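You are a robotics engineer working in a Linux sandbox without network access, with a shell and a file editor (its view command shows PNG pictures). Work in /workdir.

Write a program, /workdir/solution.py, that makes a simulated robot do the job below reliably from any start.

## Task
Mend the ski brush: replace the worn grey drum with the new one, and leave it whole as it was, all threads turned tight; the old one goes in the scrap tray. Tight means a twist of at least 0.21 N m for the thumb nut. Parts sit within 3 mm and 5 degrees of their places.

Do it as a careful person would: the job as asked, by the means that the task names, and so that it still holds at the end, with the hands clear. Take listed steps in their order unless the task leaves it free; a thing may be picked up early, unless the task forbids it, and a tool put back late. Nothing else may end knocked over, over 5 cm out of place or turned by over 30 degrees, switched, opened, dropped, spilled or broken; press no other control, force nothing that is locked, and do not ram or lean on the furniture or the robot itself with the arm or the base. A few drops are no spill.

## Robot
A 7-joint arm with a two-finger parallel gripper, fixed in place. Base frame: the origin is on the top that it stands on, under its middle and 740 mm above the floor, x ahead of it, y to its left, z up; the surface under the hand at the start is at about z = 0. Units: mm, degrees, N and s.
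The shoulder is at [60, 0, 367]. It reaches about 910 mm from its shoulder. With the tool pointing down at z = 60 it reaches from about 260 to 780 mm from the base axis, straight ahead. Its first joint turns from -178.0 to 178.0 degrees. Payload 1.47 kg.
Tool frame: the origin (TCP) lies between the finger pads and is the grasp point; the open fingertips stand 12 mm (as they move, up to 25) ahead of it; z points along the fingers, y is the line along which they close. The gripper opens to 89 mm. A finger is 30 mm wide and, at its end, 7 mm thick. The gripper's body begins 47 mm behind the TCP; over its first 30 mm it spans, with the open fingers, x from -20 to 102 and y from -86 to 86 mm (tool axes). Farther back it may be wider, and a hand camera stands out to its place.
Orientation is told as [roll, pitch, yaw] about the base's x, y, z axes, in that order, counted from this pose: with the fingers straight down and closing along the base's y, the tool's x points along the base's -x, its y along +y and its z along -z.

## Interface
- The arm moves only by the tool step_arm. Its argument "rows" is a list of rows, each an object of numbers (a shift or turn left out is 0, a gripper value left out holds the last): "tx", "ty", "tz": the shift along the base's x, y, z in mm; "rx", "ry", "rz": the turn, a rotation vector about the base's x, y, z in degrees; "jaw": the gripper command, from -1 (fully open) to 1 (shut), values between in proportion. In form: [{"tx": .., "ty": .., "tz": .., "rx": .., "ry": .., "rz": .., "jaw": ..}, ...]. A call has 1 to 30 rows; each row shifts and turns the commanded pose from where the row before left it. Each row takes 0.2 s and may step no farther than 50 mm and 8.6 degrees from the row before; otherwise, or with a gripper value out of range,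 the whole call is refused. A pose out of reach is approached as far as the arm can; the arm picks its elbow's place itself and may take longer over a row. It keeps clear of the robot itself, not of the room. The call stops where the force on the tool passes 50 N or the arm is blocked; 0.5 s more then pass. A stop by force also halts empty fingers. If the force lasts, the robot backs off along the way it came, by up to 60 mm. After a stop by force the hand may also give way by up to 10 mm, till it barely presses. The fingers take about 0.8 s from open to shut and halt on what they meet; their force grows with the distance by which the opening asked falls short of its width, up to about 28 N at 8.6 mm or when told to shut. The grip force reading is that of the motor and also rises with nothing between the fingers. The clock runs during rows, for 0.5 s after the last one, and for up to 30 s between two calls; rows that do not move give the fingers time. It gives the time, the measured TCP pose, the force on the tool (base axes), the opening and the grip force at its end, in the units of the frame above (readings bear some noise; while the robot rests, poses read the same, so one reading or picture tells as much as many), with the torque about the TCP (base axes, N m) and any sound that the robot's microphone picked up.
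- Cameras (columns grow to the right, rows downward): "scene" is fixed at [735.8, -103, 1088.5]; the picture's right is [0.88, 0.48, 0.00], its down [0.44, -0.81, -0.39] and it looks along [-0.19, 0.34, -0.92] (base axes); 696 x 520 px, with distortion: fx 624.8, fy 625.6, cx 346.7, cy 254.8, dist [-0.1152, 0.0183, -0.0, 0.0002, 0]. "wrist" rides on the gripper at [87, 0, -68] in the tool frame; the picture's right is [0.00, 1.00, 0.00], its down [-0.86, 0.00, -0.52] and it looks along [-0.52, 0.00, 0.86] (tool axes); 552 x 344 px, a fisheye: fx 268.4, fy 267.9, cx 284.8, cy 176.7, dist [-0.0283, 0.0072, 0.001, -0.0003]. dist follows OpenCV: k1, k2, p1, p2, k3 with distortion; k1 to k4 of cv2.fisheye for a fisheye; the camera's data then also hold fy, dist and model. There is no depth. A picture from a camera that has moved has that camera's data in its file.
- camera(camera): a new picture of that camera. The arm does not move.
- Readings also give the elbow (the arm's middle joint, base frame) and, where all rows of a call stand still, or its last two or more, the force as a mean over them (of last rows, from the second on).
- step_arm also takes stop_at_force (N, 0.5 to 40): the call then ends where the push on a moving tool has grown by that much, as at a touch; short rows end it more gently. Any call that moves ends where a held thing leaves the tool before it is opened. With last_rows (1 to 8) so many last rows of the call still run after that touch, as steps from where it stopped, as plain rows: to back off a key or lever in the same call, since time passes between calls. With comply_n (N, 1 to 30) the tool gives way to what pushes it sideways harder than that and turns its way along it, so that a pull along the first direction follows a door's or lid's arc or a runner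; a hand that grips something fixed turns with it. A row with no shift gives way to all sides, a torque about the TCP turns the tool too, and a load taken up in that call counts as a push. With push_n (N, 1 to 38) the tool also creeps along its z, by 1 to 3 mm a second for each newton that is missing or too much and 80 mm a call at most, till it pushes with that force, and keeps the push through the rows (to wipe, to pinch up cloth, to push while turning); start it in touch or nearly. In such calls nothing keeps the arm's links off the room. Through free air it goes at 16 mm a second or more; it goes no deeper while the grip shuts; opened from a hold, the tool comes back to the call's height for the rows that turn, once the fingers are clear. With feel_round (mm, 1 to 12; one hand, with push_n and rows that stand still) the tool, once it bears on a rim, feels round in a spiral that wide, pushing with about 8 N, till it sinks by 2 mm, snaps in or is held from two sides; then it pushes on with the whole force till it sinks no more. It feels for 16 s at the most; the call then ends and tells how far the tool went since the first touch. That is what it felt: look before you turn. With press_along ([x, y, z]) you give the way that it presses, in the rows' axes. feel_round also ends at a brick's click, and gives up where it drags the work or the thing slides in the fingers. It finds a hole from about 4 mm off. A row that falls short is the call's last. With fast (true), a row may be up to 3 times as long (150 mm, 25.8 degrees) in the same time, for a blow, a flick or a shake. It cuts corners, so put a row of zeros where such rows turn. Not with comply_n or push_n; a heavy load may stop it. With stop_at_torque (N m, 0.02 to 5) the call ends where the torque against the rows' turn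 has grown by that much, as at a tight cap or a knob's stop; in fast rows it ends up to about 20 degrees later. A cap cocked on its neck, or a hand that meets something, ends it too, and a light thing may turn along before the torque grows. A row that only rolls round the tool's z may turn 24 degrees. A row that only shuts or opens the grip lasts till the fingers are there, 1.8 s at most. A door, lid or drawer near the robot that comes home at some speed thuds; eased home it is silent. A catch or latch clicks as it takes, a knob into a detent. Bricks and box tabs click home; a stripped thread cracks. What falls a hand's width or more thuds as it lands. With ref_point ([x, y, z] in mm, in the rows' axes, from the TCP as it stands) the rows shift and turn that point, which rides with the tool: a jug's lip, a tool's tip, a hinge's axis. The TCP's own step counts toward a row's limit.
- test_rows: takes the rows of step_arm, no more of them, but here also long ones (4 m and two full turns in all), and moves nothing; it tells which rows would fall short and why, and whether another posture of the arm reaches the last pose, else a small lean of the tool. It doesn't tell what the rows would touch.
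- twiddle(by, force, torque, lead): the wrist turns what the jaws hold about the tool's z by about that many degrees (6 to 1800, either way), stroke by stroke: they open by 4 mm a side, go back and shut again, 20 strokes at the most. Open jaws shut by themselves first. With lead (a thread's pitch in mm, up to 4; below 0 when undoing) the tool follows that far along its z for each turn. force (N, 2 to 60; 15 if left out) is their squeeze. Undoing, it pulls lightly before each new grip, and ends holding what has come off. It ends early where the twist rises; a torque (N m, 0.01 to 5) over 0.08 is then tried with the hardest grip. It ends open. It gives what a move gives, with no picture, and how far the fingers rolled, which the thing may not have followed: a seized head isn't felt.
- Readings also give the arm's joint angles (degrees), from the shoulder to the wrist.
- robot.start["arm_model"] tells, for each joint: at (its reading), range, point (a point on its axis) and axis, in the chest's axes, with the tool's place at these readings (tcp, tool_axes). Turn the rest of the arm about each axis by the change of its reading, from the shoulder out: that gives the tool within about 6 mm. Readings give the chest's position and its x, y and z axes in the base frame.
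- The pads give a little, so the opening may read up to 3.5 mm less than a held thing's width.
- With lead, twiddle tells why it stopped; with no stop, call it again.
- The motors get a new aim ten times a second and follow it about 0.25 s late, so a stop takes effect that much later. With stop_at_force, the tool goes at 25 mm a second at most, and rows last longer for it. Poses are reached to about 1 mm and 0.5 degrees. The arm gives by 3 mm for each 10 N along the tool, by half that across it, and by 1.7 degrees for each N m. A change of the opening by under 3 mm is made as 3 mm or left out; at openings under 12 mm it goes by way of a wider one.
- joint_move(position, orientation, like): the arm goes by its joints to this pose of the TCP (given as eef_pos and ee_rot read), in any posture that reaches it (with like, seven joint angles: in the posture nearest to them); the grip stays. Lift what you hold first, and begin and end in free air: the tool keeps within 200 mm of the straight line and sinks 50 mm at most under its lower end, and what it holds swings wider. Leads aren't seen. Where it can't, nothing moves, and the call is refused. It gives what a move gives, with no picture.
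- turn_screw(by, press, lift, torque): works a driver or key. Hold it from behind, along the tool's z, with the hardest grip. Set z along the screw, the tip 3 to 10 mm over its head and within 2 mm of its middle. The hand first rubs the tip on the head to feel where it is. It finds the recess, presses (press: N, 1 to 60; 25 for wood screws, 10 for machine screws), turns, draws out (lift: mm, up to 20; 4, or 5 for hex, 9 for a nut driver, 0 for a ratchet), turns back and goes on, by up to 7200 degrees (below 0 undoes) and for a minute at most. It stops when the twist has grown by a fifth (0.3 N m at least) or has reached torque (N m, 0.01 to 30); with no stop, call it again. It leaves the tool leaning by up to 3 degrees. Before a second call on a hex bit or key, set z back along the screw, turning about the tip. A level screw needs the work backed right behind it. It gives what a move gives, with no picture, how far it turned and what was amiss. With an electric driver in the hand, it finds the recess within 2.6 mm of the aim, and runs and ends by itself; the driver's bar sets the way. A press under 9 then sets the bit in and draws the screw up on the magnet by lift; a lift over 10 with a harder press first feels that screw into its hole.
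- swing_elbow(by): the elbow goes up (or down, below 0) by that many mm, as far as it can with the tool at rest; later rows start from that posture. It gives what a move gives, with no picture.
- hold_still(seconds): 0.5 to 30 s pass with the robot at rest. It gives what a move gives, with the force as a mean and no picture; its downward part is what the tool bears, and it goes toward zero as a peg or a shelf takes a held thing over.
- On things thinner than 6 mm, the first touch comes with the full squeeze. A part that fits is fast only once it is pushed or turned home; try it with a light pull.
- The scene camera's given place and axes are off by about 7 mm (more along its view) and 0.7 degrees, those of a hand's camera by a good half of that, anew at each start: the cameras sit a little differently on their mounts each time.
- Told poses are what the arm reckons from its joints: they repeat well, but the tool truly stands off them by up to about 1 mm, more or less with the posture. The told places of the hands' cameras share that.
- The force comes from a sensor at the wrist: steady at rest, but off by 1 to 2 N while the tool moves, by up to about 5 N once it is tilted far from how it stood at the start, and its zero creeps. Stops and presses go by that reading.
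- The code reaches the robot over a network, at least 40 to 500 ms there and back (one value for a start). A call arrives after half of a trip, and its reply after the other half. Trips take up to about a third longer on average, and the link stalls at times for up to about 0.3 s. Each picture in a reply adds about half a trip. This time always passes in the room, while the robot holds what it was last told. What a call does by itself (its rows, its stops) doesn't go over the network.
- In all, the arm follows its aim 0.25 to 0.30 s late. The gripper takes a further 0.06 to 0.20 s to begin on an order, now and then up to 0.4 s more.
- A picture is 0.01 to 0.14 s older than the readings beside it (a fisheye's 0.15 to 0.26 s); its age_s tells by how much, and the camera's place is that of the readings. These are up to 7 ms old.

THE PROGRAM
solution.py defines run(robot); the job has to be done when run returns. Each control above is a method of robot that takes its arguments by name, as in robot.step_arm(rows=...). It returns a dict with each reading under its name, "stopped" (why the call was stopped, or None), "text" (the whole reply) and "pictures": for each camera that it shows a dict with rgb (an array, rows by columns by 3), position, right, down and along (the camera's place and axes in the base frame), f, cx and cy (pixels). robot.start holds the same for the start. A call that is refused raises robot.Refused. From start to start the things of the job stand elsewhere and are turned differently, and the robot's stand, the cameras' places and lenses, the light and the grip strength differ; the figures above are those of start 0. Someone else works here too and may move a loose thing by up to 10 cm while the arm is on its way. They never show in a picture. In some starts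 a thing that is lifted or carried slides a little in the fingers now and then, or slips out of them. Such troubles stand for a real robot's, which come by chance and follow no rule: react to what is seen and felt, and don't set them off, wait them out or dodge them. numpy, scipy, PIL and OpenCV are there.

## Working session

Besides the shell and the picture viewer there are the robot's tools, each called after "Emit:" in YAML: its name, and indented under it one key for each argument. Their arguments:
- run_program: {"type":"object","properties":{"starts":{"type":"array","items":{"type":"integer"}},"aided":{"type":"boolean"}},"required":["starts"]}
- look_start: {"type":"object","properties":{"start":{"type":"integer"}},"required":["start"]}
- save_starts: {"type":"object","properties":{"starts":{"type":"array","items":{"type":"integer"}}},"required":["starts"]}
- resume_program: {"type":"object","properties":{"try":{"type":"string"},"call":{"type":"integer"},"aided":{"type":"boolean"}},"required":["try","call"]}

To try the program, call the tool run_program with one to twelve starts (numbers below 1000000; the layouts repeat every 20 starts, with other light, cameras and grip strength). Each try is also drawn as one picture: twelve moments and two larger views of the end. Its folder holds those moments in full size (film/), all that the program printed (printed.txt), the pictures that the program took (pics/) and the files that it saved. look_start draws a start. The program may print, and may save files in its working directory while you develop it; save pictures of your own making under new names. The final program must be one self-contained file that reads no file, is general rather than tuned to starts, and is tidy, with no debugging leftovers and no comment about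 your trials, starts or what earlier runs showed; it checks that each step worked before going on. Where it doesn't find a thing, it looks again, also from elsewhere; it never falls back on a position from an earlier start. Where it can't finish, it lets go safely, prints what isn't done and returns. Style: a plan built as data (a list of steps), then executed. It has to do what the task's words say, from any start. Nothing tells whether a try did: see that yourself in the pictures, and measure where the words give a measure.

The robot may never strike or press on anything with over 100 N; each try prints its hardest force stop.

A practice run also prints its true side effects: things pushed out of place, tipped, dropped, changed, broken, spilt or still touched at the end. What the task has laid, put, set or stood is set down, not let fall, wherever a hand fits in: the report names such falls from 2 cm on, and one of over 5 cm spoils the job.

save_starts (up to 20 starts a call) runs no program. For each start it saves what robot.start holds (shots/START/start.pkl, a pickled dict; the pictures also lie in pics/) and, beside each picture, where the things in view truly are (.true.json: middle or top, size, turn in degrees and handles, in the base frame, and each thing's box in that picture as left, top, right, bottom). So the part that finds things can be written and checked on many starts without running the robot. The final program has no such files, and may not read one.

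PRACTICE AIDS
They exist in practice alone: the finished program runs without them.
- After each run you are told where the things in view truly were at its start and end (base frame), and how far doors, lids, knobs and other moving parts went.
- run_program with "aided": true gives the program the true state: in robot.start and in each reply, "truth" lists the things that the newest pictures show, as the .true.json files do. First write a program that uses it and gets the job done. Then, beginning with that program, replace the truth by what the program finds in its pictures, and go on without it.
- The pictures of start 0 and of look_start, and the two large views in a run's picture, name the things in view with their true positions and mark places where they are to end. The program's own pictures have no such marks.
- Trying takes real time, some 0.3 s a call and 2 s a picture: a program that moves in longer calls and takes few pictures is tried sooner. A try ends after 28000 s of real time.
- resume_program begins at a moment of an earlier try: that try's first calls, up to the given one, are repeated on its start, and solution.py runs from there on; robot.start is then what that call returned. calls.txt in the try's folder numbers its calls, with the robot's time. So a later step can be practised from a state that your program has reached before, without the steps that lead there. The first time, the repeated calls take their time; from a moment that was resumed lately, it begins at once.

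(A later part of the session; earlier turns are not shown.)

```bash
cd /workdir && cat src/p3_hand.py && cat src/p5_job.py
```

```text
# ---------------------------------------------------------------- the hand

FINGERS_DOWN = np.diag([-1.0, 1.0, -1.0])
WIDEST = 88.8
ROW_KEYS = ("tx", "ty", "tz", "rx", "ry", "rz")


def bearing(point):
    """The heading of a point from the arm's first joint."""
    return np.degrees(np.arctan2(point[1], point[0] - 60.0))


@dataclass(frozen=True, eq=False)
class Pose:
    """The TCP, the heading in which the hand camera looks, and the fingers' tilt toward that heading."""
    point: np.ndarray
    yaw: float
    tilt: float = 0.0

    @property
    def axes(self):
        return turned(self.yaw, -self.tilt) @ FINGERS_DOWN

    @property
    def turn(self):
        """The yaw counted from the arm's bearing; the wrist allows nearly 0 to 360."""
        return self.yaw - bearing(self.point)

    @property
    def strain(self):
        """How much the tilt bends the wrist toward its ends, from 0 to 1."""
        return abs(np.sin(np.radians(self.tilt))) * np.cos(np.radians(self.turn)) ** 2

    def at(self, z):
        return replace(self, point=at_height(self.point, z))

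    def differs(self, other):
        return np.abs([*(self.point - other.point), self.yaw - other.yaw, self.tilt - other.tilt]).max() > 0.2

    def resembles(self, other):
        return (apart(self.point, other.point) < 15 and abs(wrap(self.yaw - other.yaw)) < 25
                and abs(self.tilt - other.tilt) < 10)

    def way_to(self, goal):
        """The corners of the way to a goal; a hand that has to change its tilt makes the journey upright."""
        upright = [replace(self, tilt=0.0), replace(goal, tilt=0.0)] if abs(goal.tilt - self.tilt) > 10 else []
        return [self, *upright, goal]

    def steps_to(self, goal, step, turn):
        """Evenly spaced poses up to the goal, no more than step and turn apart."""
        shift, yaw, tilt = goal.point - self.point, goal.yaw - self.yaw, goal.tilt - self.tilt
        count = int(np.ceil(max(np.linalg.norm(shift) / step, np.hypot(yaw, tilt) / turn, 1)))
        return [Pose(self.point + s * shift, self.yaw + s * yaw, self.tilt + s * tilt)
                for s in np.arange(1, count + 1) / count]


def facing(point, yaw, tilt=0.0):
    """The pose with this heading, wound into the wrist's range."""
    return Pose(point, bearing(point) + (yaw - bearing(point)) % 360, tilt)


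class Hand:
    """Moves the arm, and keeps track of the commanded pose and of the part in the fingers."""

    def __init__(self, robot):
        self.robot, self.load, self.gripped = robot, None, 0.0
        self.point, self.axes = np.zeros(3), FINGERS_DOWN
        self._read(robot.start, 1.0)

    @property
    def pose(self):
        guess = bearing(self.point) + 180 - self.reading["joint angles"][6]
        yaw = guess + wrap(np.degrees(np.arctan2(-self.axes[0, 1], self.axes[1, 1])) - guess)
        return Pose(self.point, yaw, np.degrees(np.arctan2(self.axes[:, 2] @ level(yaw), -self.axes[2, 2])))

    @property
    def holding(self):
        return self.load is not None and self.reading["opening"] > 0.6 * self.gripped

    @property
    def twist(self):
        return self.reading["moment"][2]

    @property
    def wound(self):
        """Whether the wrist has swung over into a posture in which it turns less freely."""
        _, _, _, _, roll, bend, _ = self.reading["joint angles"]
        return bend < 0 or abs(roll) > 80

    def _read(self, reply, trust):
        """Take a reply, and draw the commanded pose toward the measured one by this share."""
        self.reading = reply
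        measured = Rotation.from_euler("xyz", reply["ee_rot"], degrees=True).as_matrix() @ FINGERS_DOWN
        error = Rotation.from_matrix(measured @ self.axes.T).as_rotvec()
        self.axes = Rotation.from_rotvec(trust * error).as_matrix() @ self.axes
        self.point = self.point + trust * (np.array(reply["eef_pos"]) - self.point)

    def _rows(self, poses, step, turn):
        last, axes, rows = self.pose, self.axes, []
        for goal in poses:
            for pose in last.steps_to(goal, step, turn) if goal.differs(last) else []:
                spin = Rotation.from_matrix(pose.axes @ axes.T).as_rotvec(degrees=True)
                rows.append(np.r_[pose.point - last.point, spin])
                last, axes = pose, pose.axes
        return rows

    def _send(self, rows, **guard):
        """Run the rows; True if the guard ended them. Any other stop is trouble."""
        rows = np.reshape(rows, (-1, 6))
        rows[:, :3] = np.diff(np.round(np.cumsum(rows[:, :3], axis=0), 1), axis=0, prepend=0)  # shifts go in tenths
        for index in range(0, len(rows), 30):
            batch = rows[index:index + 30]
            reply = self.robot.step_arm(rows=[dict(zip(ROW_KEYS, row.tolist())) for row in batch], **guard)
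            stop, shift = reply["stopped"] or "", batch[:, :3].sum(0)
            if "row's line" in stop:
                shift *= (reply["eef_pos"] - self.point) @ shift / max(shift @ shift, 1e-9)
            self.point = self.point + shift
            for row in batch:
                self.axes = Rotation.from_rotvec(row[3:], degrees=True).as_matrix() @ self.axes
            astray = np.linalg.norm(reply["eef_pos"] - self.point) > 8 + 0.4 * np.linalg.norm(reply["wrist_force"])
            self._read(reply, 1.0 if astray or (stop and "row's line" not in stop) else 0.08)
            if self.load and not self.holding:
                raise Trouble(f"the {self.load.name} slipped out of the fingers")
            if guard and "asked" in stop:
                return True
            if stop or astray:
                raise Trouble(f"the arm did not get there: {stop or 'out of reach'}")
        return False

    def move(self, poses):
        self._send(self._rows(poses, 45.0, 7.5))

    def reaches(self, poses):
        rows = [dict(zip(ROW_KEYS, row.tolist())) for row in self._rows(poses, 300.0, 60.0)]
        return not rows or "would fall short" not in self.robot.test_rows(rows=rows)["text"]

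    def unfold(self, pose):
        """Go by the joints, through free air, into a posture with the elbow up."""
        orientation = Rotation.from_matrix(pose.axes @ FINGERS_DOWN).as_euler("xyz", degrees=True)
        like = [float(bearing(pose.point)), 0, 0, 115, 0, 70, float(180 - pose.turn)]
        reply = self.robot.joint_move(position=pose.point.tolist(), orientation=orientation.tolist(), like=like)
        self.point, self.axes = pose.point, pose.axes
        self._read(reply, float(np.linalg.norm(reply["eef_pos"] - pose.point) > 3))

    def feel(self, z, force, step=4.0):
        """Go straight up or down to z; True if a push of this force ended that sooner."""
        rise = z - self.point[2]
        count = max(int(np.ceil(abs(rise) / step)), 1)
        return self._send([np.array([0, 0, rise / count, 0, 0, 0])] * count, stop_at_force=force)

    def feel_round(self):
        """Press down lightly and circle till what is held sinks over what it bears on."""
        self._read(self.robot.step_arm(rows=[{}] * 2, push_n=8, feel_round=5, press_along=[0, 0, -1]), 1.0)

    def roll(self, angle, step=20.0, lead=0.0, **guard):
        """Turn the upright hand, anticlockwise from above, following a thread of this lead."""
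        count = max(int(np.ceil(abs(angle) / step)), 1)
        return self._send([np.array([0, 0, lead / 360, 0, 0, 1]) * angle / count] * count, **guard)

    def rest(self):
        """Let the arm settle; the mean force on the tool."""
        self._read(self.robot.hold_still(seconds=0.5), 0.0)
        return np.array(self.reading["wrist_force"])

    def open(self, width):
        self.load, width = None, min(width, WIDEST)
        if abs(self.reading["opening"] - width) > 3:
            self._read(self.robot.step_arm(rows=[{"jaw": 1 - 2 * width / WIDEST}]), 0.0)

    def shut_on(self, part, least, most):
        self._read(self.robot.step_arm(rows=[{"jaw": 1.0}, {}]), 0.0)
        self.gripped = self.reading["opening"]
        if not least < self.gripped < most:
            raise Trouble(f"the fingers missed the {part.name}")
        self.load = part


# ---------------------------------------------------------------- the job

OVERVIEW = 400.0        # height of the TCP for a look over the bench
TURNS = range(60, 301, 10)
STROKE = (30.0, 330.0)  # the hand's turns between which the wrist rolls the nut
REACH = (300.0, 700.0)  # distances from the base's axis at which the upright hand turns freely
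LEAST_HOLD = 31.0       # height of the TCP at which a slanted hand just clears the bench


def first(candidates):
    return next((c for c in candidates if c), None)


def within_reach(point):
    distance = apart(point, (0, 0))
    return at_height(point * np.clip(distance, *REACH) / distance, point[2])


def all_round(point, tilt):
    return [Pose(point, bearing(point) + turn, tilt) for turn in TURNS]


def swing_holds(part, rest):
    """The slanted holds from which the hand can swing a toppled part to its next more upright rest."""
    rise = max(LEAST_HOLD + rest.bottom(part) - rest.middle[2], 0)
    spacing = 15 if rest.lean == 180 else 180 if part.reversible else 360
    for heading in rest.heading + np.arange(0, 360 if rest.lean else 0, spacing):
        point = rest.middle + min(16, 30 - rise) * level(heading) + rise * UP
        yield facing(point, heading, 45 - part.swing(rest.lean))
        yield facing(point, heading + 180, 45)


class Job:
    def __init__(self, robot):
        self.robot, self.hand, self.room = robot, Hand(robot), None
        self.mount = np.zeros(6)
        self.seated = {OLD, WHITE, GRIP, NUT}
        self.scrapped = False   # whether the worn drum was last let go on the tray's floor
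        self.corner = None      # heading of a corner of the shaft's hexagon, once known
        self.shunned = deque(maxlen=3)      # the latest holds that failed

    # ------------------------------------------------------------ looking

    def look(self):
        self.hand.rest()
        return View(self.robot.camera(camera="wrist")["pictures"]["wrist"], self.mount)

    def look_from_scene(self):
        return View(self.robot.camera(camera="scene")["pictures"]["scene"])

    def brush_guesses(self):
        """Places where a brush seems to stand: first in the start's pictures, then looking round."""
        for picture in self.robot.start["pictures"].values():
            yield from find_brushes(View(picture))
        for heading in (0, 45, 90, -45, -90):
            self.hand.unfold(Pose(450 * level(heading) + OVERVIEW * UP, heading + 180))
            yield from find_brushes(self.look()) + find_brushes(self.look_from_scene())

    def overviews(self, point):
        """Pictures of the bench round a point, from high up and from all sides."""
        for turn in (320, 225, 135, 40):
            self.travel(facing(at_height(point, OVERVIEW), bearing(point) + turn))
            yield self.look()

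    def survey(self, _):
        """Find the brush, calibrate the hand camera on its nut, and map the bench."""
        self.mount, self.room = np.zeros(6), None
        for guess in self.brush_guesses():
            self.hand.unfold(Pose(guess + OVERVIEW * UP, bearing(guess) + 320))
            hole = find_nut_hole(self.look(), guess)
            views = list(self.overviews(guess if hole is None else hole))
            holes = [find_nut_hole(view, guess) for view in views]
            if any(hole is not None for hole in holes):
                break
        else:
            raise Trouble("the brush is not to be found")
        over = at_height(np.mean([hole for hole in holes if hole is not None], axis=0), TALL + 10)
        for turn, ahead in ((70, 0), (125, 50), (180, 0), (235, 50), (290, 50)):
            self.travel(facing(over + ahead * level(bearing(over) + turn), bearing(over) + turn))
            views.append(self.look())
            holes.append(find_nut_hole(views[-1], over))
        sightings = [(view, hole) for view, hole in zip(views, holes) if hole is not None]
        mount, hole, miss = calibrate(sightings)
        if len(sightings) < 4 or miss > 2.0:
            raise Trouble("the looks at the nut do not agree")
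        for view in views:
            view.remount(mount)
        brush = at_height(hole, 0)
        tray = first(find_tray(view) for view in views)
        drums = (find_part(view, NEW, brush, tray, view.open_field()) for view in views if tray)
        drum = first(d for d in drums if d and d.corner is not None)
        if not drum:
            raise Trouble("the tray or the new drum is not in sight")
        rests = {part: resting(part, brush, part.seat) for part in self.seated}
        self.mount, self.room = mount, Room(brush, tray, {**rests, NEW: drum}, views)

    def spot(self, part, view, near):
        room = self.room
        room.tray = find_tray(view, room.tray.middle) or room.tray
        return find_part(view, part, near, room.tray, room.field(view), room.explained(view, part))

    def examine(self, part, point):
        """The part's rest near a point, from close looks on two sides that agree; None if it is not there."""
        start = np.clip(self.hand.pose.turn % 180, 60, 120) + 180 * (self.hand.pose.turn > 180)
        seen, misses = [], 0
        self.hand.open(WIDEST)
        for turn in start + np.array([0, 180, 90, 135, 45, 0]) * np.sign(180 - start):
            yaw = bearing(point) + turn
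            pose = facing(within_reach(at_height(point + (-20 if part is NUT else 45) * level(yaw), 130)), yaw)
            pose = pose.at(max(pose.point[2], self.room.lowest(pose)))
            if not self.hand.reaches([pose]):
                continue
            self.travel(pose)
            rest = self.spot(part, self.look(), point)
            if rest is None:
                misses += 1
                if misses > len(seen) + 1:
                    break
                continue
            point = rest.middle
            for other in seen[::-1]:
                if rest.agrees(other):
                    return rest.mean(other)
            seen.append(rest)
        return first(rest for rest, other in combinations(seen, 2) if apart(rest.middle, other.middle) < 15)

    def part_guesses(self, part):
        """Places where a part may be: where it was last, then where wider looks show it."""
        near = self.room.rests[part].middle
        yield near
        round_brush = [self.room.brush + 180 * level(bearing(self.room.brush) + a) for a in (90, 270)]
        for view in chain([self.look_from_scene()], *map(self.overviews, [self.room.brush, *round_brush])):
            rest = self.spot(part, view, near)
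            if rest:
                yield rest.middle

    def find(self, part):
        """How a part rests now, on the shaft or on the bench."""
        rests = self.room.rests
        self.unwind()
        if part in self.seated:
            return rests[part]
        if apart(rests[part].middle, self.room.brush) < BASE.radius:
< truncated lines 322-395 >
... = at_height(self.room.brush, z)
        poses = all_round(point, tilt) if yaws is None else [facing(point, yaw, tilt) for yaw in yaws]
        pose = self.best(poses, SHAFT, -35.0)
        if not pose:
            raise Trouble("the hand has no room at the shaft")
        return pose

    def parking(self, part, z, tilt, suits=None):
        """A pose that sets a part down on a free piece of bench; if it can be, one that suits."""
        points = [self.room.brush + r * level(a) + z * UP for r in range(130, 331, 40) for a in range(0, 360, 12)]
        points = [point for point in points if 330 < apart(point, (0, 0)) < 620 and self.room.space(point, part) > 45]
        points.sort(key=lambda p: 0.2 * apart(p, self.room.brush) + 0.05 * apart(p, self.hand.point)
                    - min(self.room.space(p, part), 115))
        pose = first(self.best(filter(test, all_round(point, tilt)), part, 15.0)
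                     for test in (suits, None) for point in points[:25])
        if not pose:
            raise Trouble(f"there is no room to set the {part.name} down")
        return pose

    # ------------------------------------------------------------ handling parts

    def grasp(self, part, rest, pose, widths=None):
        """Lower the open fingers round a part and shut them."""
        self.shunned.append(pose)
        self.hand.open(2 * part.radius + 30)
        self.travel(pose.at(rest.top(part) + 40))
        if not self.room.on_shaft(rest.middle):
            view = self.look()
            if view.share(view.yellow if part is NUT else ~view.wood, rest.body(part)) < 0.55:
                raise Trouble(f"the {part.name} is no longer where it was seen")
        if self.hand.feel(pose.point[2], 6.0, 5.0) and self.hand.point[2] > pose.point[2] + 4:
            raise Trouble(f"the fingers met something over the {part.name}")
        self.hand.shut_on(part, *(widths or (part.width - 5, part.width + 3)))
        self.shunned.clear()
        self.seated.discard(part)

    def lift(self, part):
        """Draw the held part straight up, off the shaft if it is on it."""
        on_shaft = self.room.on_shaft(self.hand.point)
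        clear = max(SHAFT_TIP + part.hold + 5, self.hand.point[2] + 15) if on_shaft else self.hand.point[2] + 15
        if all(self.hand.feel(clear, force, 5.0) for force in (12.0, 18.0, 24.0)):
            self.release(part, resting(part, self.hand.point, self.hand.point[2] - part.hold))
            raise Trouble(f"the {part.name} is caught")

    def release(self, part, rest):
        self.room.rests[part] = rest
        self.hand.open(self.hand.gripped + 24)
        self.hand.move([self.hand.pose.at(max(rest.top(part), self.hand.point[2]) + 40)])

    def set_down(self, part, pose, rest):
        """Lower the held part till it bears on the bench or the tray, and let go."""
        self.travel(pose.at(pose.point[2] + SLIDE + 5))
        if not self.hand.feel(pose.point[2] - 15, 5.0, 3.0):
            raise Trouble(f"nothing bears the {part.name}")
        self.release(part, rest)

    def park(self, part):
        pose = self.parking(part, part.hold, self.hand.pose.tilt)
        self.set_down(part, pose, resting(part, pose.point))
        return pose

    def grasp_anyhow(self, part, rest):
        """Take a part however it rests: from straight above if there is room and reach, else off centre or aslant."""
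        over_rim = TRAY_RIM + 24 if part.hexagon and self.room.tray.holds(rest.middle) else 0
        point = at_height(rest.middle, max(rest.middle[2] + 6, rest.top(part) - 18, NUT.hold, over_rim))
        across = [facing(point, rest.heading + a) for a in (0, 180)] if rest.lean % 180 else []
        others = [replace(pose, point=pose.point - back * level(pose.yaw))
                  for tilt, back in ((0, 9), (15, 5), (30, 5), (45, 7), (-25, -5), (-45, -7), (-60, -12))
                  for pose in all_round(at_height(point, max(point[2], LEAST_HOLD * bool(tilt))), tilt)]
        pose = (self.best(across, part, 0.0) or self.best(all_round(point, 0.0), part, 0.0)
                or self.best(others, part, -15.0))
        if not pose:
            raise Trouble(f"the {part.name} is out of reach")
        self.grasp(part, rest, pose, (12.0, np.hypot(2 * part.radius, part.height)))
        return pose

    def put_right(self, part, rest):
        """Move a part that rests awkwardly to a free piece of bench, and swing it up if there is room for that."""
        pose = self.best([hold for hold in swing_holds(part, rest) if hold.strain < 0.5], part, 5.0)
        if pose:
            self.grasp(part, rest, pose, (part.width - 5, 2 * part.radius + 3))
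            z, tilt = max(part.hold, LEAST_HOLD), 90 - part.swing(rest.lean) - pose.tilt
            lean, heading = rest.lean - part.swing(rest.lean), 180 * (pose.tilt > 0)
        else:
            pose = self.grasp_anyhow(part, rest)
            z, tilt, lean, heading = pose.point[2], pose.tilt, rest.lean, rest.heading - pose.yaw
        self.lift(part)

        def rest_at(place):
            return resting(part, place.point, 0.0, lean, place.yaw + heading)

        def leaves_room(place):
            holds = swing_holds(part, rest_at(place)) if lean else all_round(place.point, part.tilt)[::3]
            return any(hold.strain < 0.4 and self.room.gap(hold, part) > 15 for hold in holds)

        place = self.parking(part, z, tilt, leaves_room)
        self.set_down(part, place, rest_at(place))

    def fetch(self, part, rest=None):
        """Get a part into the fingers, upright and at its usual hold; its rest and the hand's pose."""
        for _ in range(6):
            rest = rest or self.find(part)
            z = rest.bottom(part) + part.hold
            if self.room.on_shaft(rest.middle):
                pose = self.at_shaft(z, part.tilt)
            else:
                pose = rest.lean == 0 and self.best(all_round(at_height(rest.middle, z), part.tilt), part)
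            if pose:
                self.grasp(part, rest, pose)
                return rest, pose
            self.put_right(part, rest)
            rest = None
        raise Trouble(f"the {part.name} does not stand free")

    def lower(self, part, seat):
        """Lower the held part down the shaft, feeling for the way in; the height of its foot, had it not slid."""
        hand, goal = self.hand, seat + part.hold - 6
        yaw, twists, searches = hand.pose.yaw, [10, -10, 20, -20, 30], 2
        while hand.feel(goal, 10.0, 3.0 if part is NUT else 5.0):
            if hand.point[2] - part.hold > SHAFT_TIP - 4 and searches:
                searches -= 1
                hand.feel_round()
                continue
            if seat + 3 < hand.point[2] - part.hold < THREAD_START:
                hand.feel(goal - 10, 24.0, 3.0)
            if hand.point[2] - part.hold < min(seat + SLIDE + 2, SHAFT_TIP - 4):
                break
            if not (part.hexagon and twists and hand.point[2] - part.hold < THREAD_START):
                raise Trouble(f"the {part.name} does not go down the shaft")
            hand.move([hand.pose.at(max(hand.point[2], HEXAGON_TOP + part.hold) + 3)])
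            hand.move([replace(hand.pose, yaw=yaw + twists.pop(0))])
        return hand.point[2] - part.hold

    def centre(self):
        """Turn the held drum to either end of its play on the hexagon, and back to the middle."""
        ends = []
        for angle in (20, -25):
            self.hand.roll(angle, 1.0, stop_at_torque=0.12)
            ends.append(self.hand.pose.yaw)
        self.hand.move([replace(self.hand.pose, yaw=np.mean(ends))])

    def carry_to_shaft(self, part, seat, yaws=None):
        self.lift(part)
        pose = self.at_shaft(seat + part.hold, part.tilt, yaws)
        self.travel(pose.at(SHAFT_TIP + part.hold + SLIDE))

    def on_thread(self):
        """Whether the held nut resists a light pull; if it does not, it stays drawn up."""
        pose, before = self.hand.pose, self.hand.rest()
        self.hand.move([pose.at(pose.point[2] + 4)])
        holds = self.hand.rest()[2] - min(before[2], 0) < -3.0
        if holds:
            self.hand.move([pose])
        return holds

    def unscrew(self):
        """Turn the held nut off its thread, stroke by stroke."""
        for _ in range(14):
            self.hand.roll(STROKE[1] - self.hand.pose.turn, lead=PITCH)
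            if not self.on_thread():
                return
            self.regrip(STROKE[0])

    def regrip(self, turn):
        """Let go of the nut, roll the hand to this turn and take it again; the empty hand's twist reading."""
        self.hand.open(NUT.width + 13)
        self.hand.roll(turn - self.hand.pose.turn)
        self.hand.move([replace(self.hand.pose, point=at_height(self.room.brush, self.hand.point[2]), tilt=0.0)])
        idle = self.hand.twist
        self.hand.shut_on(NUT, NUT.width - 5, NUT.width + 3)
        return idle

    def tighten(self):
        """Turn the nut on by small steps; whether its twist came to read well over the mark."""
        idle = self.regrip(270.0)
        for _ in range(40):
            self.hand.roll(-2.0)
            if self.hand.twist - idle > 1.7 * TIGHT:
                return True
        return False

    def recover(self):
        """After trouble: note where a part fell, or set down what is still held."""
        hand, part = self.hand, self.hand.load
        if part and hand.holding:
            self.lift(part)
            self.park(part)
        elif part:
            self.room.rests[part] = resting(part, hand.point)
        hand.open(WIDEST)
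        if self.room:
            hand.move([hand.pose.at(max(hand.point[2] + 10, self.room.lowest(hand.pose)))])

    # ------------------------------------------------------------ the steps

    def take_off(self, part):
        """Take a part off the shaft and leave it on a free piece of bench."""
        rest, was_seated = self.find(part), part in self.seated
        if not self.room.on_shaft(rest.middle):
            if self.room.space(rest.middle, part) < 70:
                self.put_right(part, rest)
            return
        _, taken = self.fetch(part, rest)
        if part is NUT:
            self.unscrew()
        self.lift(part)
        parked = self.park(part)
        if part.hexagon and was_seated:
            corner = self.find(part).corner
            self.corner = None if corner is None else corner - parked.yaw + taken.yaw

    def scrap(self, part):
        """Set the part down in the tray, unless a look shows that it stands where it was set."""
        for _ in range(4):
            rest = self.find(part)
            if self.scrapped and self.sight_tray().holds(rest.middle):
                return
            self.scrapped = False
            pose = self.fetch(part, rest)[1] if self.room.on_shaft(rest.middle) else self.grasp_anyhow(part, rest)
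            self.lift(part)
            place = self.over_tray(part, pose.point[2] - rest.bottom(part) + TRAY_FLOOR, pose.tilt)
            self.set_down(part, place, resting(part, place.point, TRAY_FLOOR, rest.lean))
            self.scrapped = True
        raise Trouble(f"the {part.name} is not in the tray")

    def over_tray(self, part, z, tilt):
        """Carry the held part over the tray and see that the tray is still there; the pose to set it down in."""
        for _ in range(3):
            tray = self.room.tray
            pose = self.best(all_round(at_height(tray.middle, z), tilt), part, -10.0)
            if not pose:
                raise Trouble("the hand has no room at the tray")
            self.travel(pose.at(z + 110))
            self.room.tray = find_tray(self.look(), tray.middle) or tray
            if apart(self.room.tray.middle, tray.middle) < 15:
                return pose
        raise Trouble("the tray does not keep its place")

    def put_on(self, part):
        rest, pose = self.fetch(part)
        if not self.room.on_shaft(rest.middle):
            keyed = part.hexagon and self.corner is not None and rest.corner is not None
            yaws = pose.yaw + self.corner - rest.corner + np.arange(0, 360, 60) if keyed else None
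            self.carry_to_shaft(part, part.seat, yaws)
        foot = self.lower(part, part.seat)
        if part.hexagon:
            self.centre()
        if part.hexagon and rest.corner is not None:
            self.corner = rest.corner + self.hand.pose.yaw - pose.yaw
        self.release(part, resting(part, self.room.brush, part.seat))
        if abs(foot - part.seat) > 3 and not self.in_seat(part):
            raise Trouble(f"the {part.name} is not in its seat")
        self.seated.add(part)

    def screw_on(self, nut):
        rest, _ = self.fetch(nut)
        if not self.room.on_shaft(rest.middle):
            self.carry_to_shaft(nut, THREAD_START, [bearing(self.room.brush) + STROKE[1]])
            self.lower(nut, THREAD_START)
            self.hand.move([self.hand.pose.at(self.hand.point[2] - 1)])
        for stroke in range(14):
            if self.hand.roll(STROKE[0] - self.hand.pose.turn, 15.0, PITCH, stop_at_torque=0.1) and self.tighten():
                break
            if stroke == 1 and not self.on_thread():
                raise Trouble("the thread does not take the nut")
            self.regrip(STROKE[1])
        else:
            raise Trouble("the nut does not come tight")
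        self.release(nut, resting(nut, self.room.brush, nut.seat))
        if not self.in_seat(nut):
            self.take_off(nut)
            raise Trouble("the nut came tight before it was down")
        self.seated.add(nut)

    def withdraw(self, _):
        self.hand.open(WIDEST)
        self.travel(replace(self.hand.pose, tilt=0.0).at(OVERVIEW))


PLAN = [
    ("find the brush, the tray and the new drum", Job.survey, None),
    ("unscrew the thumb nut", Job.take_off, NUT),
    ("take off the grip", Job.take_off, GRIP),
    ("take off the white drum", Job.take_off, WHITE),
    ("put the worn drum in the scrap tray", Job.scrap, OLD),
    ("put on the new drum", Job.put_on, NEW),
    ("put on the white drum", Job.put_on, WHITE),
    ("put on the grip", Job.put_on, GRIP),
    ("screw the thumb nut on tight", Job.screw_on, NUT),
    ("see that the worn drum is still in the tray", Job.scrap, OLD),
    ("take the hand away", Job.withdraw, None),
]
ATTEMPTS = 7


def run(robot):
    job = Job(robot)
    for index, (words, step, part) in enumerate(PLAN):
        for attempt in range(ATTEMPTS):
            try:
                if attempt:
                    job.recover()
                step(job, part)
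                break
            except (Trouble, robot.Refused) as trouble:
                print(f"{words}: {trouble}")
        else:
            with suppress(Trouble, robot.Refused):
                job.recover()
                job.withdraw(None)
            print("Not done:", "; ".join(words for words, _, _ in PLAN[index:]))
            return
    print("The brush is mended and the worn drum is in the scrap tray.")
```

```bash
cd /workdir && cat src/p1_model.py && cat src/p4_room.py && cat src/dev.py && cat build.sh ed.py
```

```text
"""Mend the rotary ski brush: take it apart, scrap the worn drum, build it up with the new one.

Units are mm, degrees, N and N m, in the base frame. The job is the list PLAN at the end.
"""
from collections import deque
from contextlib import suppress
from dataclasses import dataclass, replace
from itertools import chain, combinations, pairwise

import cv2
import numpy as np
from scipy import ndimage, optimize
from scipy.spatial.transform import Rotation

UP = np.array([0.0, 0.0, 1.0])


class Trouble(Exception):
    """A step did not work out; it may be tried again."""


def level(angle):
    """The level unit vector at this angle from the base's x."""
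    return np.array([np.cos(np.radians(angle)), np.sin(np.radians(angle)), 0.0])


def turned(yaw, pitch=0.0):
    return Rotation.from_euler("yz", [pitch, yaw], degrees=True).as_matrix()


def wrap(angle, period=360.0):
    return (angle + period / 2) % period - period / 2


def at_height(point, z):
    return np.array([point[0], point[1], z], float)


def apart(a, b):
    """The level distance between two points."""
    return float(np.hypot(a[0] - b[0], a[1] - b[1]))


def cylinder(low, high, radius):
    rim = [radius * level(a) for a in range(0, 360, 15)]
    return np.array([p + z * UP for z in (low, high) for p in rim])


# ---------------------------------------------------------------- the brush and its parts

SHAFT_TIP = 192.0       # the shaft is a hexagon below, then round, then a threaded stud
HEXAGON_TOP = 124.0
THREAD_START = 184.0    # height of the nut's foot where the thread takes it
PITCH = 1.25
TIGHT = 0.21
TRAY_HALF, TRAY_RIM, TRAY_FLOOR = np.array([65.0, 60.0]), 26.0, 4.0
SLANT = 42.0            # the hand's tilt at which its body passes the shaft
SLIDE = 30.0            # how far a part can slide down in the fingers and still be held


@dataclass(frozen=True)
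class Part:
    name: str
    shape: tuple        # coaxial cylinders (from, to, radius), from the foot up
    seat: float         # height of its foot on the shaft
    hold: float         # height of the TCP over its foot
    tilt: float         # the hand's tilt when it is put on or taken off
    colour: str         # of its upper face
    leans: tuple        # angles from upright at which it can rest
    hexagon: bool = False

    @property
    def height(self):
        return self.shape[-1][1]

    @property
    def radius(self):
        return max(radius for _, _, radius in self.shape)

    @property
    def width(self):
        return 2 * self.shape[-1][2]

    @property
    def reversible(self):
        return len(self.shape) == 1

    def swing(self, lean):
        """The angle from a toppled rest to the next more upright one."""
        return lean - self.leans[self.leans.index(lean) - 1]

    def pieces(self):
        return [cylinder(*c) for c in self.shape]


DRUM = ((0.0, 42.0, 27.5),)
OLD = Part("worn drum", DRUM, 40.0, 33.0, SLANT, "grey", (0, 90), hexagon=True)
NEW = replace(OLD, name="new drum", colour="red")
WHITE = replace(OLD, name="white drum", colour="blue", seat=82.0)
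GRIP = Part("grip", ((0.0, 4.0, 27.0), (4.0, 52.0, 13.7)), 124.0, 36.0, 0.0, "black", (0, 106, 180))
NUT = Part("thumb nut", ((0.0, 3.0, 9.5), (3.0, 18.0, 15.7)), 176.0, 27.0, 0.0, "yellow", (0, 90, 180))
BASE = Part("base", ((0.0, 8.0, 55.0), (8.0, 36.0, 38.0)), 0.0, 0.0, 0.0, "blue", (0,))
SHAFT = Part("shaft", ((0.0, OLD.seat, 26.0), (OLD.seat, SHAFT_TIP, 8.0)), 0.0, 0.0, 0.0, "steel", (0,))


@dataclass(frozen=True)
class Rest:
    """How a part rests: its middle, and the heading toward which its top leans, and how far."""
    middle: np.ndarray
    lean: float = 0.0
    heading: float = 0.0
    corner: float = None    # heading of a corner of its bore, where that was seen

    def body(self, part):
        axes = turned(self.heading, self.lean)
        return [(p - part.height / 2 * UP) @ axes.T + self.middle for p in part.pieces()]

    def bottom(self, part):
        return np.vstack(self.body(part))[:, 2].min()

    def top(self, part):
        return np.vstack(self.body(part))[:, 2].max()

    def agrees(self, other):
        return (self.lean == other.lean and apart(self.middle, other.middle) < 5
                and abs(wrap(self.heading - other.heading, 180)) * (self.lean % 180 > 0) < 20
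                and (self.corner is None) == (other.corner is None))

    def mean(self, other):
        corner = None if self.corner is None else self.corner + wrap(other.corner - self.corner, 60) / 2
        heading = self.heading + wrap(other.heading - self.heading, 180) / 2
        return Rest((self.middle + other.middle) / 2, self.lean, heading, corner)


def resting(part, point, floor=0.0, lean=0.0, heading=0.0):
    return Rest(at_height(point, floor - Rest(np.zeros(3), lean).bottom(part)), lean, heading)


@dataclass(frozen=True)
class Tray:
    middle: np.ndarray
    heading: float

    def rim(self, count=1):
        corners = TRAY_HALF * [(1, 1), (-1, 1), (-1, -1), (1, -1), (1, 1)]
        flat = np.vstack([np.linspace(a, b, count, endpoint=False) for a, b in zip(corners, corners[1:])])
        return flat @ turned(self.heading)[:, :2].T + at_height(self.middle, TRAY_RIM)

    def body(self):
        return [np.vstack([self.rim(4), self.rim(4) - TRAY_RIM * UP])]

    def holds(self, point):
        local = (point - self.middle) @ turned(self.heading)
        return bool(np.all(np.abs(local[:2]) < TRAY_HALF - 15))


# ---------------------------------------------------------------- the bench and what stands on it

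WORK_RADIUS = 540.0     # round the brush; all beyond counts as taken
TALL = 270.0            # the height allowed for things that are no part of the job
WALL_TINT = 0.05        # the wooden wall is ruddier than the bench by more than this
SHADE = 8.0             # how far the deep shade round a thing reaches
CELL = 2.0

# The hand as balls (x, y, z, radius) in the tool's axes: fingers as they shut, knuckles, body, camera, wrist.
BALLS = np.array([(x, y, z, 12) for x in (-5, 5) for y in (-44, -22, 22, 44) for z in (-10, 8)]
                 + [(0, y, -42, 20) for y in (-66, 66)]
                 + [(5, y, -76, 30) for y in (-30, 0, 30)]
                 + [(x, y, -90, 22) for x in (50, 84) for y in (-10, 10)]
                 + [(-38, 0, -108, 28), (90, 0, -120, 26)]
                 + [(0, 0, -z, 56) for z in (130, 180, 230, 280)], float)


class Room:
    """Where the bench is bare, and the things on it as upright posts (x, y, radius, top)."""

    def __init__(self, brush, tray, rests, views):
        self.brush, self.tray, self.rests = brush, tray, rests
        x, y = np.meshgrid(*[np.arange(-WORK_RADIUS - 40, WORK_RADIUS + 40, CELL)] * 2)
        ground, radius = brush + np.dstack([x, y, 0 * x]), np.hypot(x, y)
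        bare = np.linalg.norm((ground - rests[NEW].middle)[..., :2], axis=-1) < NEW.radius + 15
        excess = np.zeros(x.shape)
        for view in views:
            bare |= view.sample((view.wood | view.red) & view.open_field(), ground) > 0.9
            wood = view.sample(view.wood & view.open_field(), ground) > 0.9
            tint = view.sample(view.ruddiness, ground)
            excess += wood * (tint - np.median(tint[wood & (radius < 300)]) - WALL_TINT)
        wall = ndimage.binary_opening((excess > 0) & (radius > 350), iterations=10)
        labels, _ = ndimage.label(~ndimage.binary_opening(~bare | wall, iterations=5, border_value=1))
        taken = labels != np.bincount(labels[labels > 0]).argmax()
        self.origin, self.bare = ground[0, 0], ~taken
        tall = (taken & (radius > BASE.radius + 20)) | (radius > WORK_RADIUS)
        self.clearance = CELL * (ndimage.distance_transform_edt(~tall) - ndimage.distance_transform_edt(tall)) - 5

    def posts(self, but):
        posts = [(*p[:2], 6.0, TRAY_RIM) for p in self.tray.rim(10)]
        posts += [(*rest.middle[:2], part.radius + 8 * bool(rest.lean), rest.top(part))
                  for part, rest in self.rests.items() if part is not but and not self.on_shaft(rest.middle)]
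        if but is not SHAFT:
            posts += [(*self.brush[:2], radius, top) for _, top, radius in (*BASE.shape, (0, SHAFT_TIP + 12, 28))]
        return np.array(posts)

    def on_shaft(self, point):
        return apart(point, self.brush) < 15

    def _spans(self, centres, but):
        """The level distances from these points to what is tall and to the posts' sides, and the tops of these."""
        posts, cells = self.posts(but), (centres - self.origin)[:, 1::-1].T / CELL
        clearance = ndimage.map_coordinates(self.clearance, cells, order=0, mode="nearest")
        spans = np.linalg.norm(centres[:, None, :2] - posts[:, :2], axis=-1) - posts[:, 2]
        return np.column_stack([clearance, spans]), np.r_[TALL, posts[:, 3]]

    def space(self, point, but):
        """The free width of bench round a point."""
        return self._spans(point[None], but)[0].min()

    def gap(self, pose, but):
        """The least distance between the hand and the things round it."""
        centres = pose.point + BALLS[:, :3] @ pose.axes.T
        spans, tops = self._spans(centres, but)
        rises = centres[:, 2:] - tops
        distances = np.where((spans > 0) & (rises > 0), np.hypot(spans, rises), np.maximum(spans, rises))
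        return (distances - BALLS[:, 3:]).min()

    def lowest(self, pose, load=None, margin=14.0):
        """The least height of the TCP at which the hand and its load pass over everything."""
        offsets, radii = BALLS[:, :3] @ pose.axes.T, BALLS[:, 3:] + margin
        spans, tops = self._spans(pose.point + offsets, load)
        heights = tops + np.sqrt(np.maximum(radii ** 2 - np.maximum(spans, 0) ** 2, 0)) - offsets[:, 2:]
        least = heights[spans < radii].max(initial=60.0)
        if load:
            spans, tops = self._spans(pose.point[None], load)
            least = max(least, tops[spans[0] < load.radius + 2 * margin].max(initial=5.0) + load.hold + SLIDE)
        return least

    def field(self, view):
        """The pixels that look at bench which was bare, or at the tray."""
        field, pixels = view.open_field(), np.indices(view.wood.shape)[::-1].transpose(1, 2, 0)
        for z in (0.0, 35.0):
            x, y, _ = np.float32((view.on_plane(pixels, z) - self.origin) / CELL).transpose(2, 0, 1)
            field &= cv2.remap(self.bare.astype(np.uint8), x, y, cv2.INTER_NEAREST) > 0
        return field

    def explained(self, view, but):
        """The pixels that show the brush, the other parts, or the deep shade round them."""
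        bodies = [piece + self.brush for piece in SHAFT.pieces()]
        bodies += [piece for part, rest in self.rests.items() if part is not but for piece in rest.body(part)]
        covered = view.silhouette(bodies) > 0
        shade = ndimage.distance_transform_edt(~covered) < SHADE * view.scale(self.brush)
        shade |= view.silhouette([piece + self.brush for piece in BASE.pieces()]) > 0
        return covered | (shade & view.dark)




# ================================================================ development harness (not in the final file)
import sys as _sys, time as _time, pickle as _pickle, traceback as _tb, functools as _ft
np.set_printoptions(precision=1, suppress=True, linewidth=220)
_real_run = run
_NAMES = {'thumb nut': 'nut', 'brush grip': 'grip', 'white nylon drum': 'white', 'worn grey drum': 'old', 'new drum': 'new'}
_LOG = open('log.txt', 'w')
_S = dict(n=0, depth=0, t=0, pic=0)
def _log(*a): print('  ' * _S['depth'], *a, file=_LOG, flush=True)
def _truth(r):
    return ' '.join(f"{_NAMES[t['name']]}{t['centre']}y{t.get('yaw')}t{t.get('tilt')}" for t in r.get('truth') or [] if t['name'] in _NAMES)
class _Proxy:
    def __init__(s, rb): s._rb = rb; s.start = rb.start; s.Refused = rb.Refused
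    def __getattr__(s, name):
        def call(**k):
            _S['n'] += 1
            try: r = getattr(s._rb, name)(**k)
            except s.Refused as e:
                _log('#', _S['n'], name, 'REFUSED', e, k); raise
            o = {a: b for a, b in k.items() if a != 'rows'}
            if 'rows' in k: o['n'] = len(k['rows'])
            if name == 'camera':
                _S['pic'] += 1; _log('#', _S['n'], 'camera', k['camera'], 'pic', _S['pic'], _truth(r))
            elif name == 'test_rows':
                if 'would fall short' in r['text']: _log('#', _S['n'], 'test', r['text'][:200])
            else:
                _S['t'] = r['time_s']
                _log('#', _S['n'], name[:5], o, 't', r['time_s'], r['eef_pos'], r['ee_rot'], 'F', r['wrist_force'], 'Mz', r['moment'][2], 'op', r['opening'], 'J', [round(j) for j in r['joint angles']], (r['stopped'] or '')[:110])
                if 'feel_round' in k: _log(r['text'])
                if 'sound' in r['text'] or 'heard' in r['text']: _log('   SOUND', [l for l in r['text'].split('\n') if 'sound' in l or 'heard' in l])
            return r
        return call
def _fmt(x):
    if isinstance(x, Part): return x.name
    if isinstance(x, Pose): return f'Pose({x.point} d{x.turn:.0f} t{x.tilt:.0f})'
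    if isinstance(x, Rest): return f'Rest({x.middle} l{x.lean} h{x.heading:.0f} c{x.corner if x.corner is None else round(x.corner, 1)})'
    if isinstance(x, tuple): return '(' + ', '.join(map(_fmt, x)) + ')'
    if isinstance(x, (View, Job)): return ''
    if isinstance(x, float): return f'{x:.1f}'
    return str(x)[:80]
def _trace(f, quiet=False):
    @_ft.wraps(f)
    def g(*a, **k):
        if not quiet: _log('>', f.__name__, *map(_fmt, a))
        _S['depth'] += 1
        try: r = f(*a, **k)
        except Exception as e:
            _S['depth'] -= 1; _log('<!', f.__name__, repr(e)); raise
        _S['depth'] -= 1
        if r is not None or quiet: _log('<', f.__name__, _fmt(r))
        return r
    return g
for _n in ('find', 'examine', 'feel_stack', 'grasp', 'lift', 'release', 'set_down', 'grasp_anyhow', 'centre', 'put_right', 'unscrew', 'lower', 'recover', 'over_tray', 'carry_to_shaft'):
    if hasattr(Job, _n): setattr(Job, _n, _trace(getattr(Job, _n)))
for _n in ('tighten', 'spot', 'on_thread', 'parking', 'at_shaft'):
    if hasattr(Job, _n): setattr(Job, _n, _trace(getattr(Job, _n), True))
calibrate = _trace(calibrate, True)
_PARTS = {p.name: p for p in (OLD, NEW, WHITE, GRIP, NUT)}
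def _dump(job, name):
    if not job.room: return
    room = dict(job.room.__dict__); room['rests'] = {p.name: r.__dict__ for p, r in room['rests'].items()}; room['tray'] = room['tray'].__dict__
    _pickle.dump(dict(room=room, mount=job.mount, seated=[p.name for p in job.seated], corner=job.corner, point=job.hand.point, axes=job.hand.axes, n=_S['n']), open(name, 'wb'))
def _load(robot, name):
    d = _pickle.load(open(name, 'rb')); job = Job(robot); job.mount = d['mount']; job.corner = d['corner']; job.seated = {_PARTS[n] for n in d['seated']}
    job.hand.point, job.hand.axes = d['point'], d['axes']; job.room = Room.__new__(Room); job.room.__dict__.update(d['room'])
    job.room.rests = {_PARTS[n]: Rest(**r) for n, r in d['room']['rests'].items()}; job.room.tray = Tray(**d['room']['tray']); _S['n'] = d['n']
    return job
def _saving(k, f):
    def g(job, part):
        if ('saved', k) not in _S: _S['saved', k] = 1; _dump(job, f'state{k}.pkl'); _log('STEP', k, 'after call', _S['n'])
        return f(job, part)
    return g
PLAN[:] = [(w, _saving(k, _trace(s)), p) for k, (w, s, p) in enumerate(PLAN)]
def run(robot):
    t0 = _time.process_time()
    try: _real_run(_Proxy(robot))
    except Exception:
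        _log(_tb.format_exc()); print('CRASH', _tb.format_exc()[-400:])
    print('t', _S['t'], 'calls', _S['n'], 'pics', _S['pic'], 'cpu', round(_time.process_time() - t0))
#!/bin/bash
cd /workdir; cat src/p[1-9]_*.py > core.py
case "$1" in final) cp core.py solution.py;; *) cat core.py src/dev.py "$@" > solution.py;; esac
python -c "import ast;ast.parse(open('solution.py').read())"; wc -l core.py
def sub(f, a, b):
    f='/workdir/src/'+f
    s=open(f).read(); assert s.count(a)==1, (f, a, s.count(a)); open(f,'w').write(s.replace(a,b))
def span(f, a, b, new):
    f='/workdir/src/'+f
    s=open(f).read(); assert s.count(a)==1, (f,a,s.count(a)); i=s.index(a); j=s.index(b,i+1) if b else len(s)
    open(f,'w').write(s[:i]+new+s[j:])
M,V,H,R,J='p1_model.py','p2_view.py','p3_hand.py','p4_room.py','p5_job.py'
```

```bash
cd /workdir && sed -n 138,235p src/p5_job.py
```

```text
        """How a part rests now, on the shaft or on the bench."""
        rests = self.room.rests
        self.unwind()
        if part in self.seated:
            return rests[part]
        if apart(rests[part].middle, self.room.brush) < BASE.radius:
            top = self.feel_stack(part.seat + part.height / 2)
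            if top:
                rests[part] = resting(part, self.room.brush, top - part.height)
                return rests[part]
        rest = first(self.examine(part, guess) for guess in self.part_guesses(part))
        if not rest:
            raise Trouble(f"the {part.name} is not to be found")
        if part is NUT and rest.lean == rests[part].lean and abs(wrap(rest.heading - rests[part].heading)) > 90:
            rest = replace(rest, heading=rest.heading + 180)    # its outline hardly tells the nut's ends apart
        rests[part] = rest
        return rest

    def sight_tray(self):
        """The tray as a fresh look shows it, from here or from high up."""
        tray = first(find_tray(view) for view in chain([self.look()], self.overviews(self.room.brush)))
        if not tray:
            raise Trouble("the tray is not in sight")
        self.room.tray = tray
        return tray

    def feel_stack(self, lowest):
        """The height of the top of what is on the shaft, by fingers astride it; None if it is under lowest."""
        tips = 28.3
        self.hand.open(20.0)
        pose = self.at_shaft(lowest + tips, SLANT)
        self.travel(pose.at(SHAFT_TIP + GRIP.height + tips))
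        touched = self.hand.feel(lowest + tips, 6.0, 5.0)
        top = self.hand.point[2] - tips if touched else None
        self.hand.move([pose.at(SHAFT_TIP + tips + 20)])
        return top

    def in_seat(self, part):
        top = self.feel_stack(part.seat + part.height / 2)
        return top is not None and top < part.seat + part.height + 3

    # ------------------------------------------------------------ choosing poses and going there

    def travel(self, goal):
        """Go to a pose, no higher on the way than is needed to pass over things, and feel the way down to it."""
        corners = self.hand.pose.way_to(goal)
        path = corners[:1] + [pose for a, b in pairwise(corners) for pose in a.steps_to(b, 30.0, 7.0)]
        if self.room:
            needs = ndimage.maximum_filter1d([self.room.lowest(pose, self.hand.load) for pose in path], 3)
            needs = np.maximum(needs, [pose.point[2] for pose in path])
            heights = np.minimum(np.maximum.accumulate(needs), np.maximum.accumulate(needs[::-1])[::-1])
            path = [pose.at(z) for pose, z in zip(path, heights)]
        self.hand.move(path)
        if path[-1].differs(goal) and self.hand.feel(goal.point[2], 10.0, 5.0):
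            raise Trouble("the hand met something on its way down")

    def unwind(self):
        """Bring a wound wrist back to its usual posture, high over the bench."""
        for distance in (450, 550, 380):
            if self.hand.wound:
                point = distance * level(bearing(self.hand.point)) + OVERVIEW * UP
                self.travel(replace(self.hand.pose, point=point))
                with suppress(self.robot.Refused):
                    self.hand.unfold(Pose(point, bearing(point) + 180))

    def best(self, poses, but, least=8.0):
        """The roomiest and handiest of these poses that the arm reaches, or None."""
        now = self.hand.pose

        def cost(entry):
            gap, pose = entry
            return 12 * pose.strain + abs(pose.tilt) + 0.03 * abs(pose.turn - now.turn) - min(gap, 5 * gap, 40)

        poses = [pose for pose in poses if 20 < pose.turn < 340 and not any(map(pose.resembles, self.shunned))]
        ranked = sorted(((self.room.gap(pose, but), pose) for pose in poses), key=cost)
        return first(pose for gap, pose in ranked
                     if gap >= least and self.hand.reaches([*now.way_to(pose.at(pose.point[2] + 120)), pose]))

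    def at_shaft(self, z, tilt, yaws=None):
        point = at_height(self.room.brush, z)
        poses = all_round(point, tilt) if yaws is None else [facing(point, yaw, tilt) for yaw in yaws]
        pose = self.best(poses, SHAFT, -35.0)
        if not pose:
            raise Trouble("the hand has no room at the shaft")
        return pose

    def parking(self, part, z, tilt, suits=None):
        """A pose that sets a part down on a free piece of bench; if it can be, one that suits."""
        points = [self.room.brush + r * level(a) + z * UP for r in range(130, 331, 40) for a in range(0, 360, 12)]
        points = [point for point in points if 330 < apart(point, (0, 0)) < 620 and self.room.space(point, part) > 45]
        points.sort(key=lambda p: 0.2 * apart(p, self.room.brush) + 0.05 * apart(p, self.hand.point)
                    - min(self.room.space(p, part), 115))
        pose = first(self.best(filter(test, all_round(point, tilt)), part, 15.0)
                     for test in (suits, None) for point in points[:25])
        if not pose:
            raise Trouble(f"there is no room to set the {part.name} down")
        return pose
```

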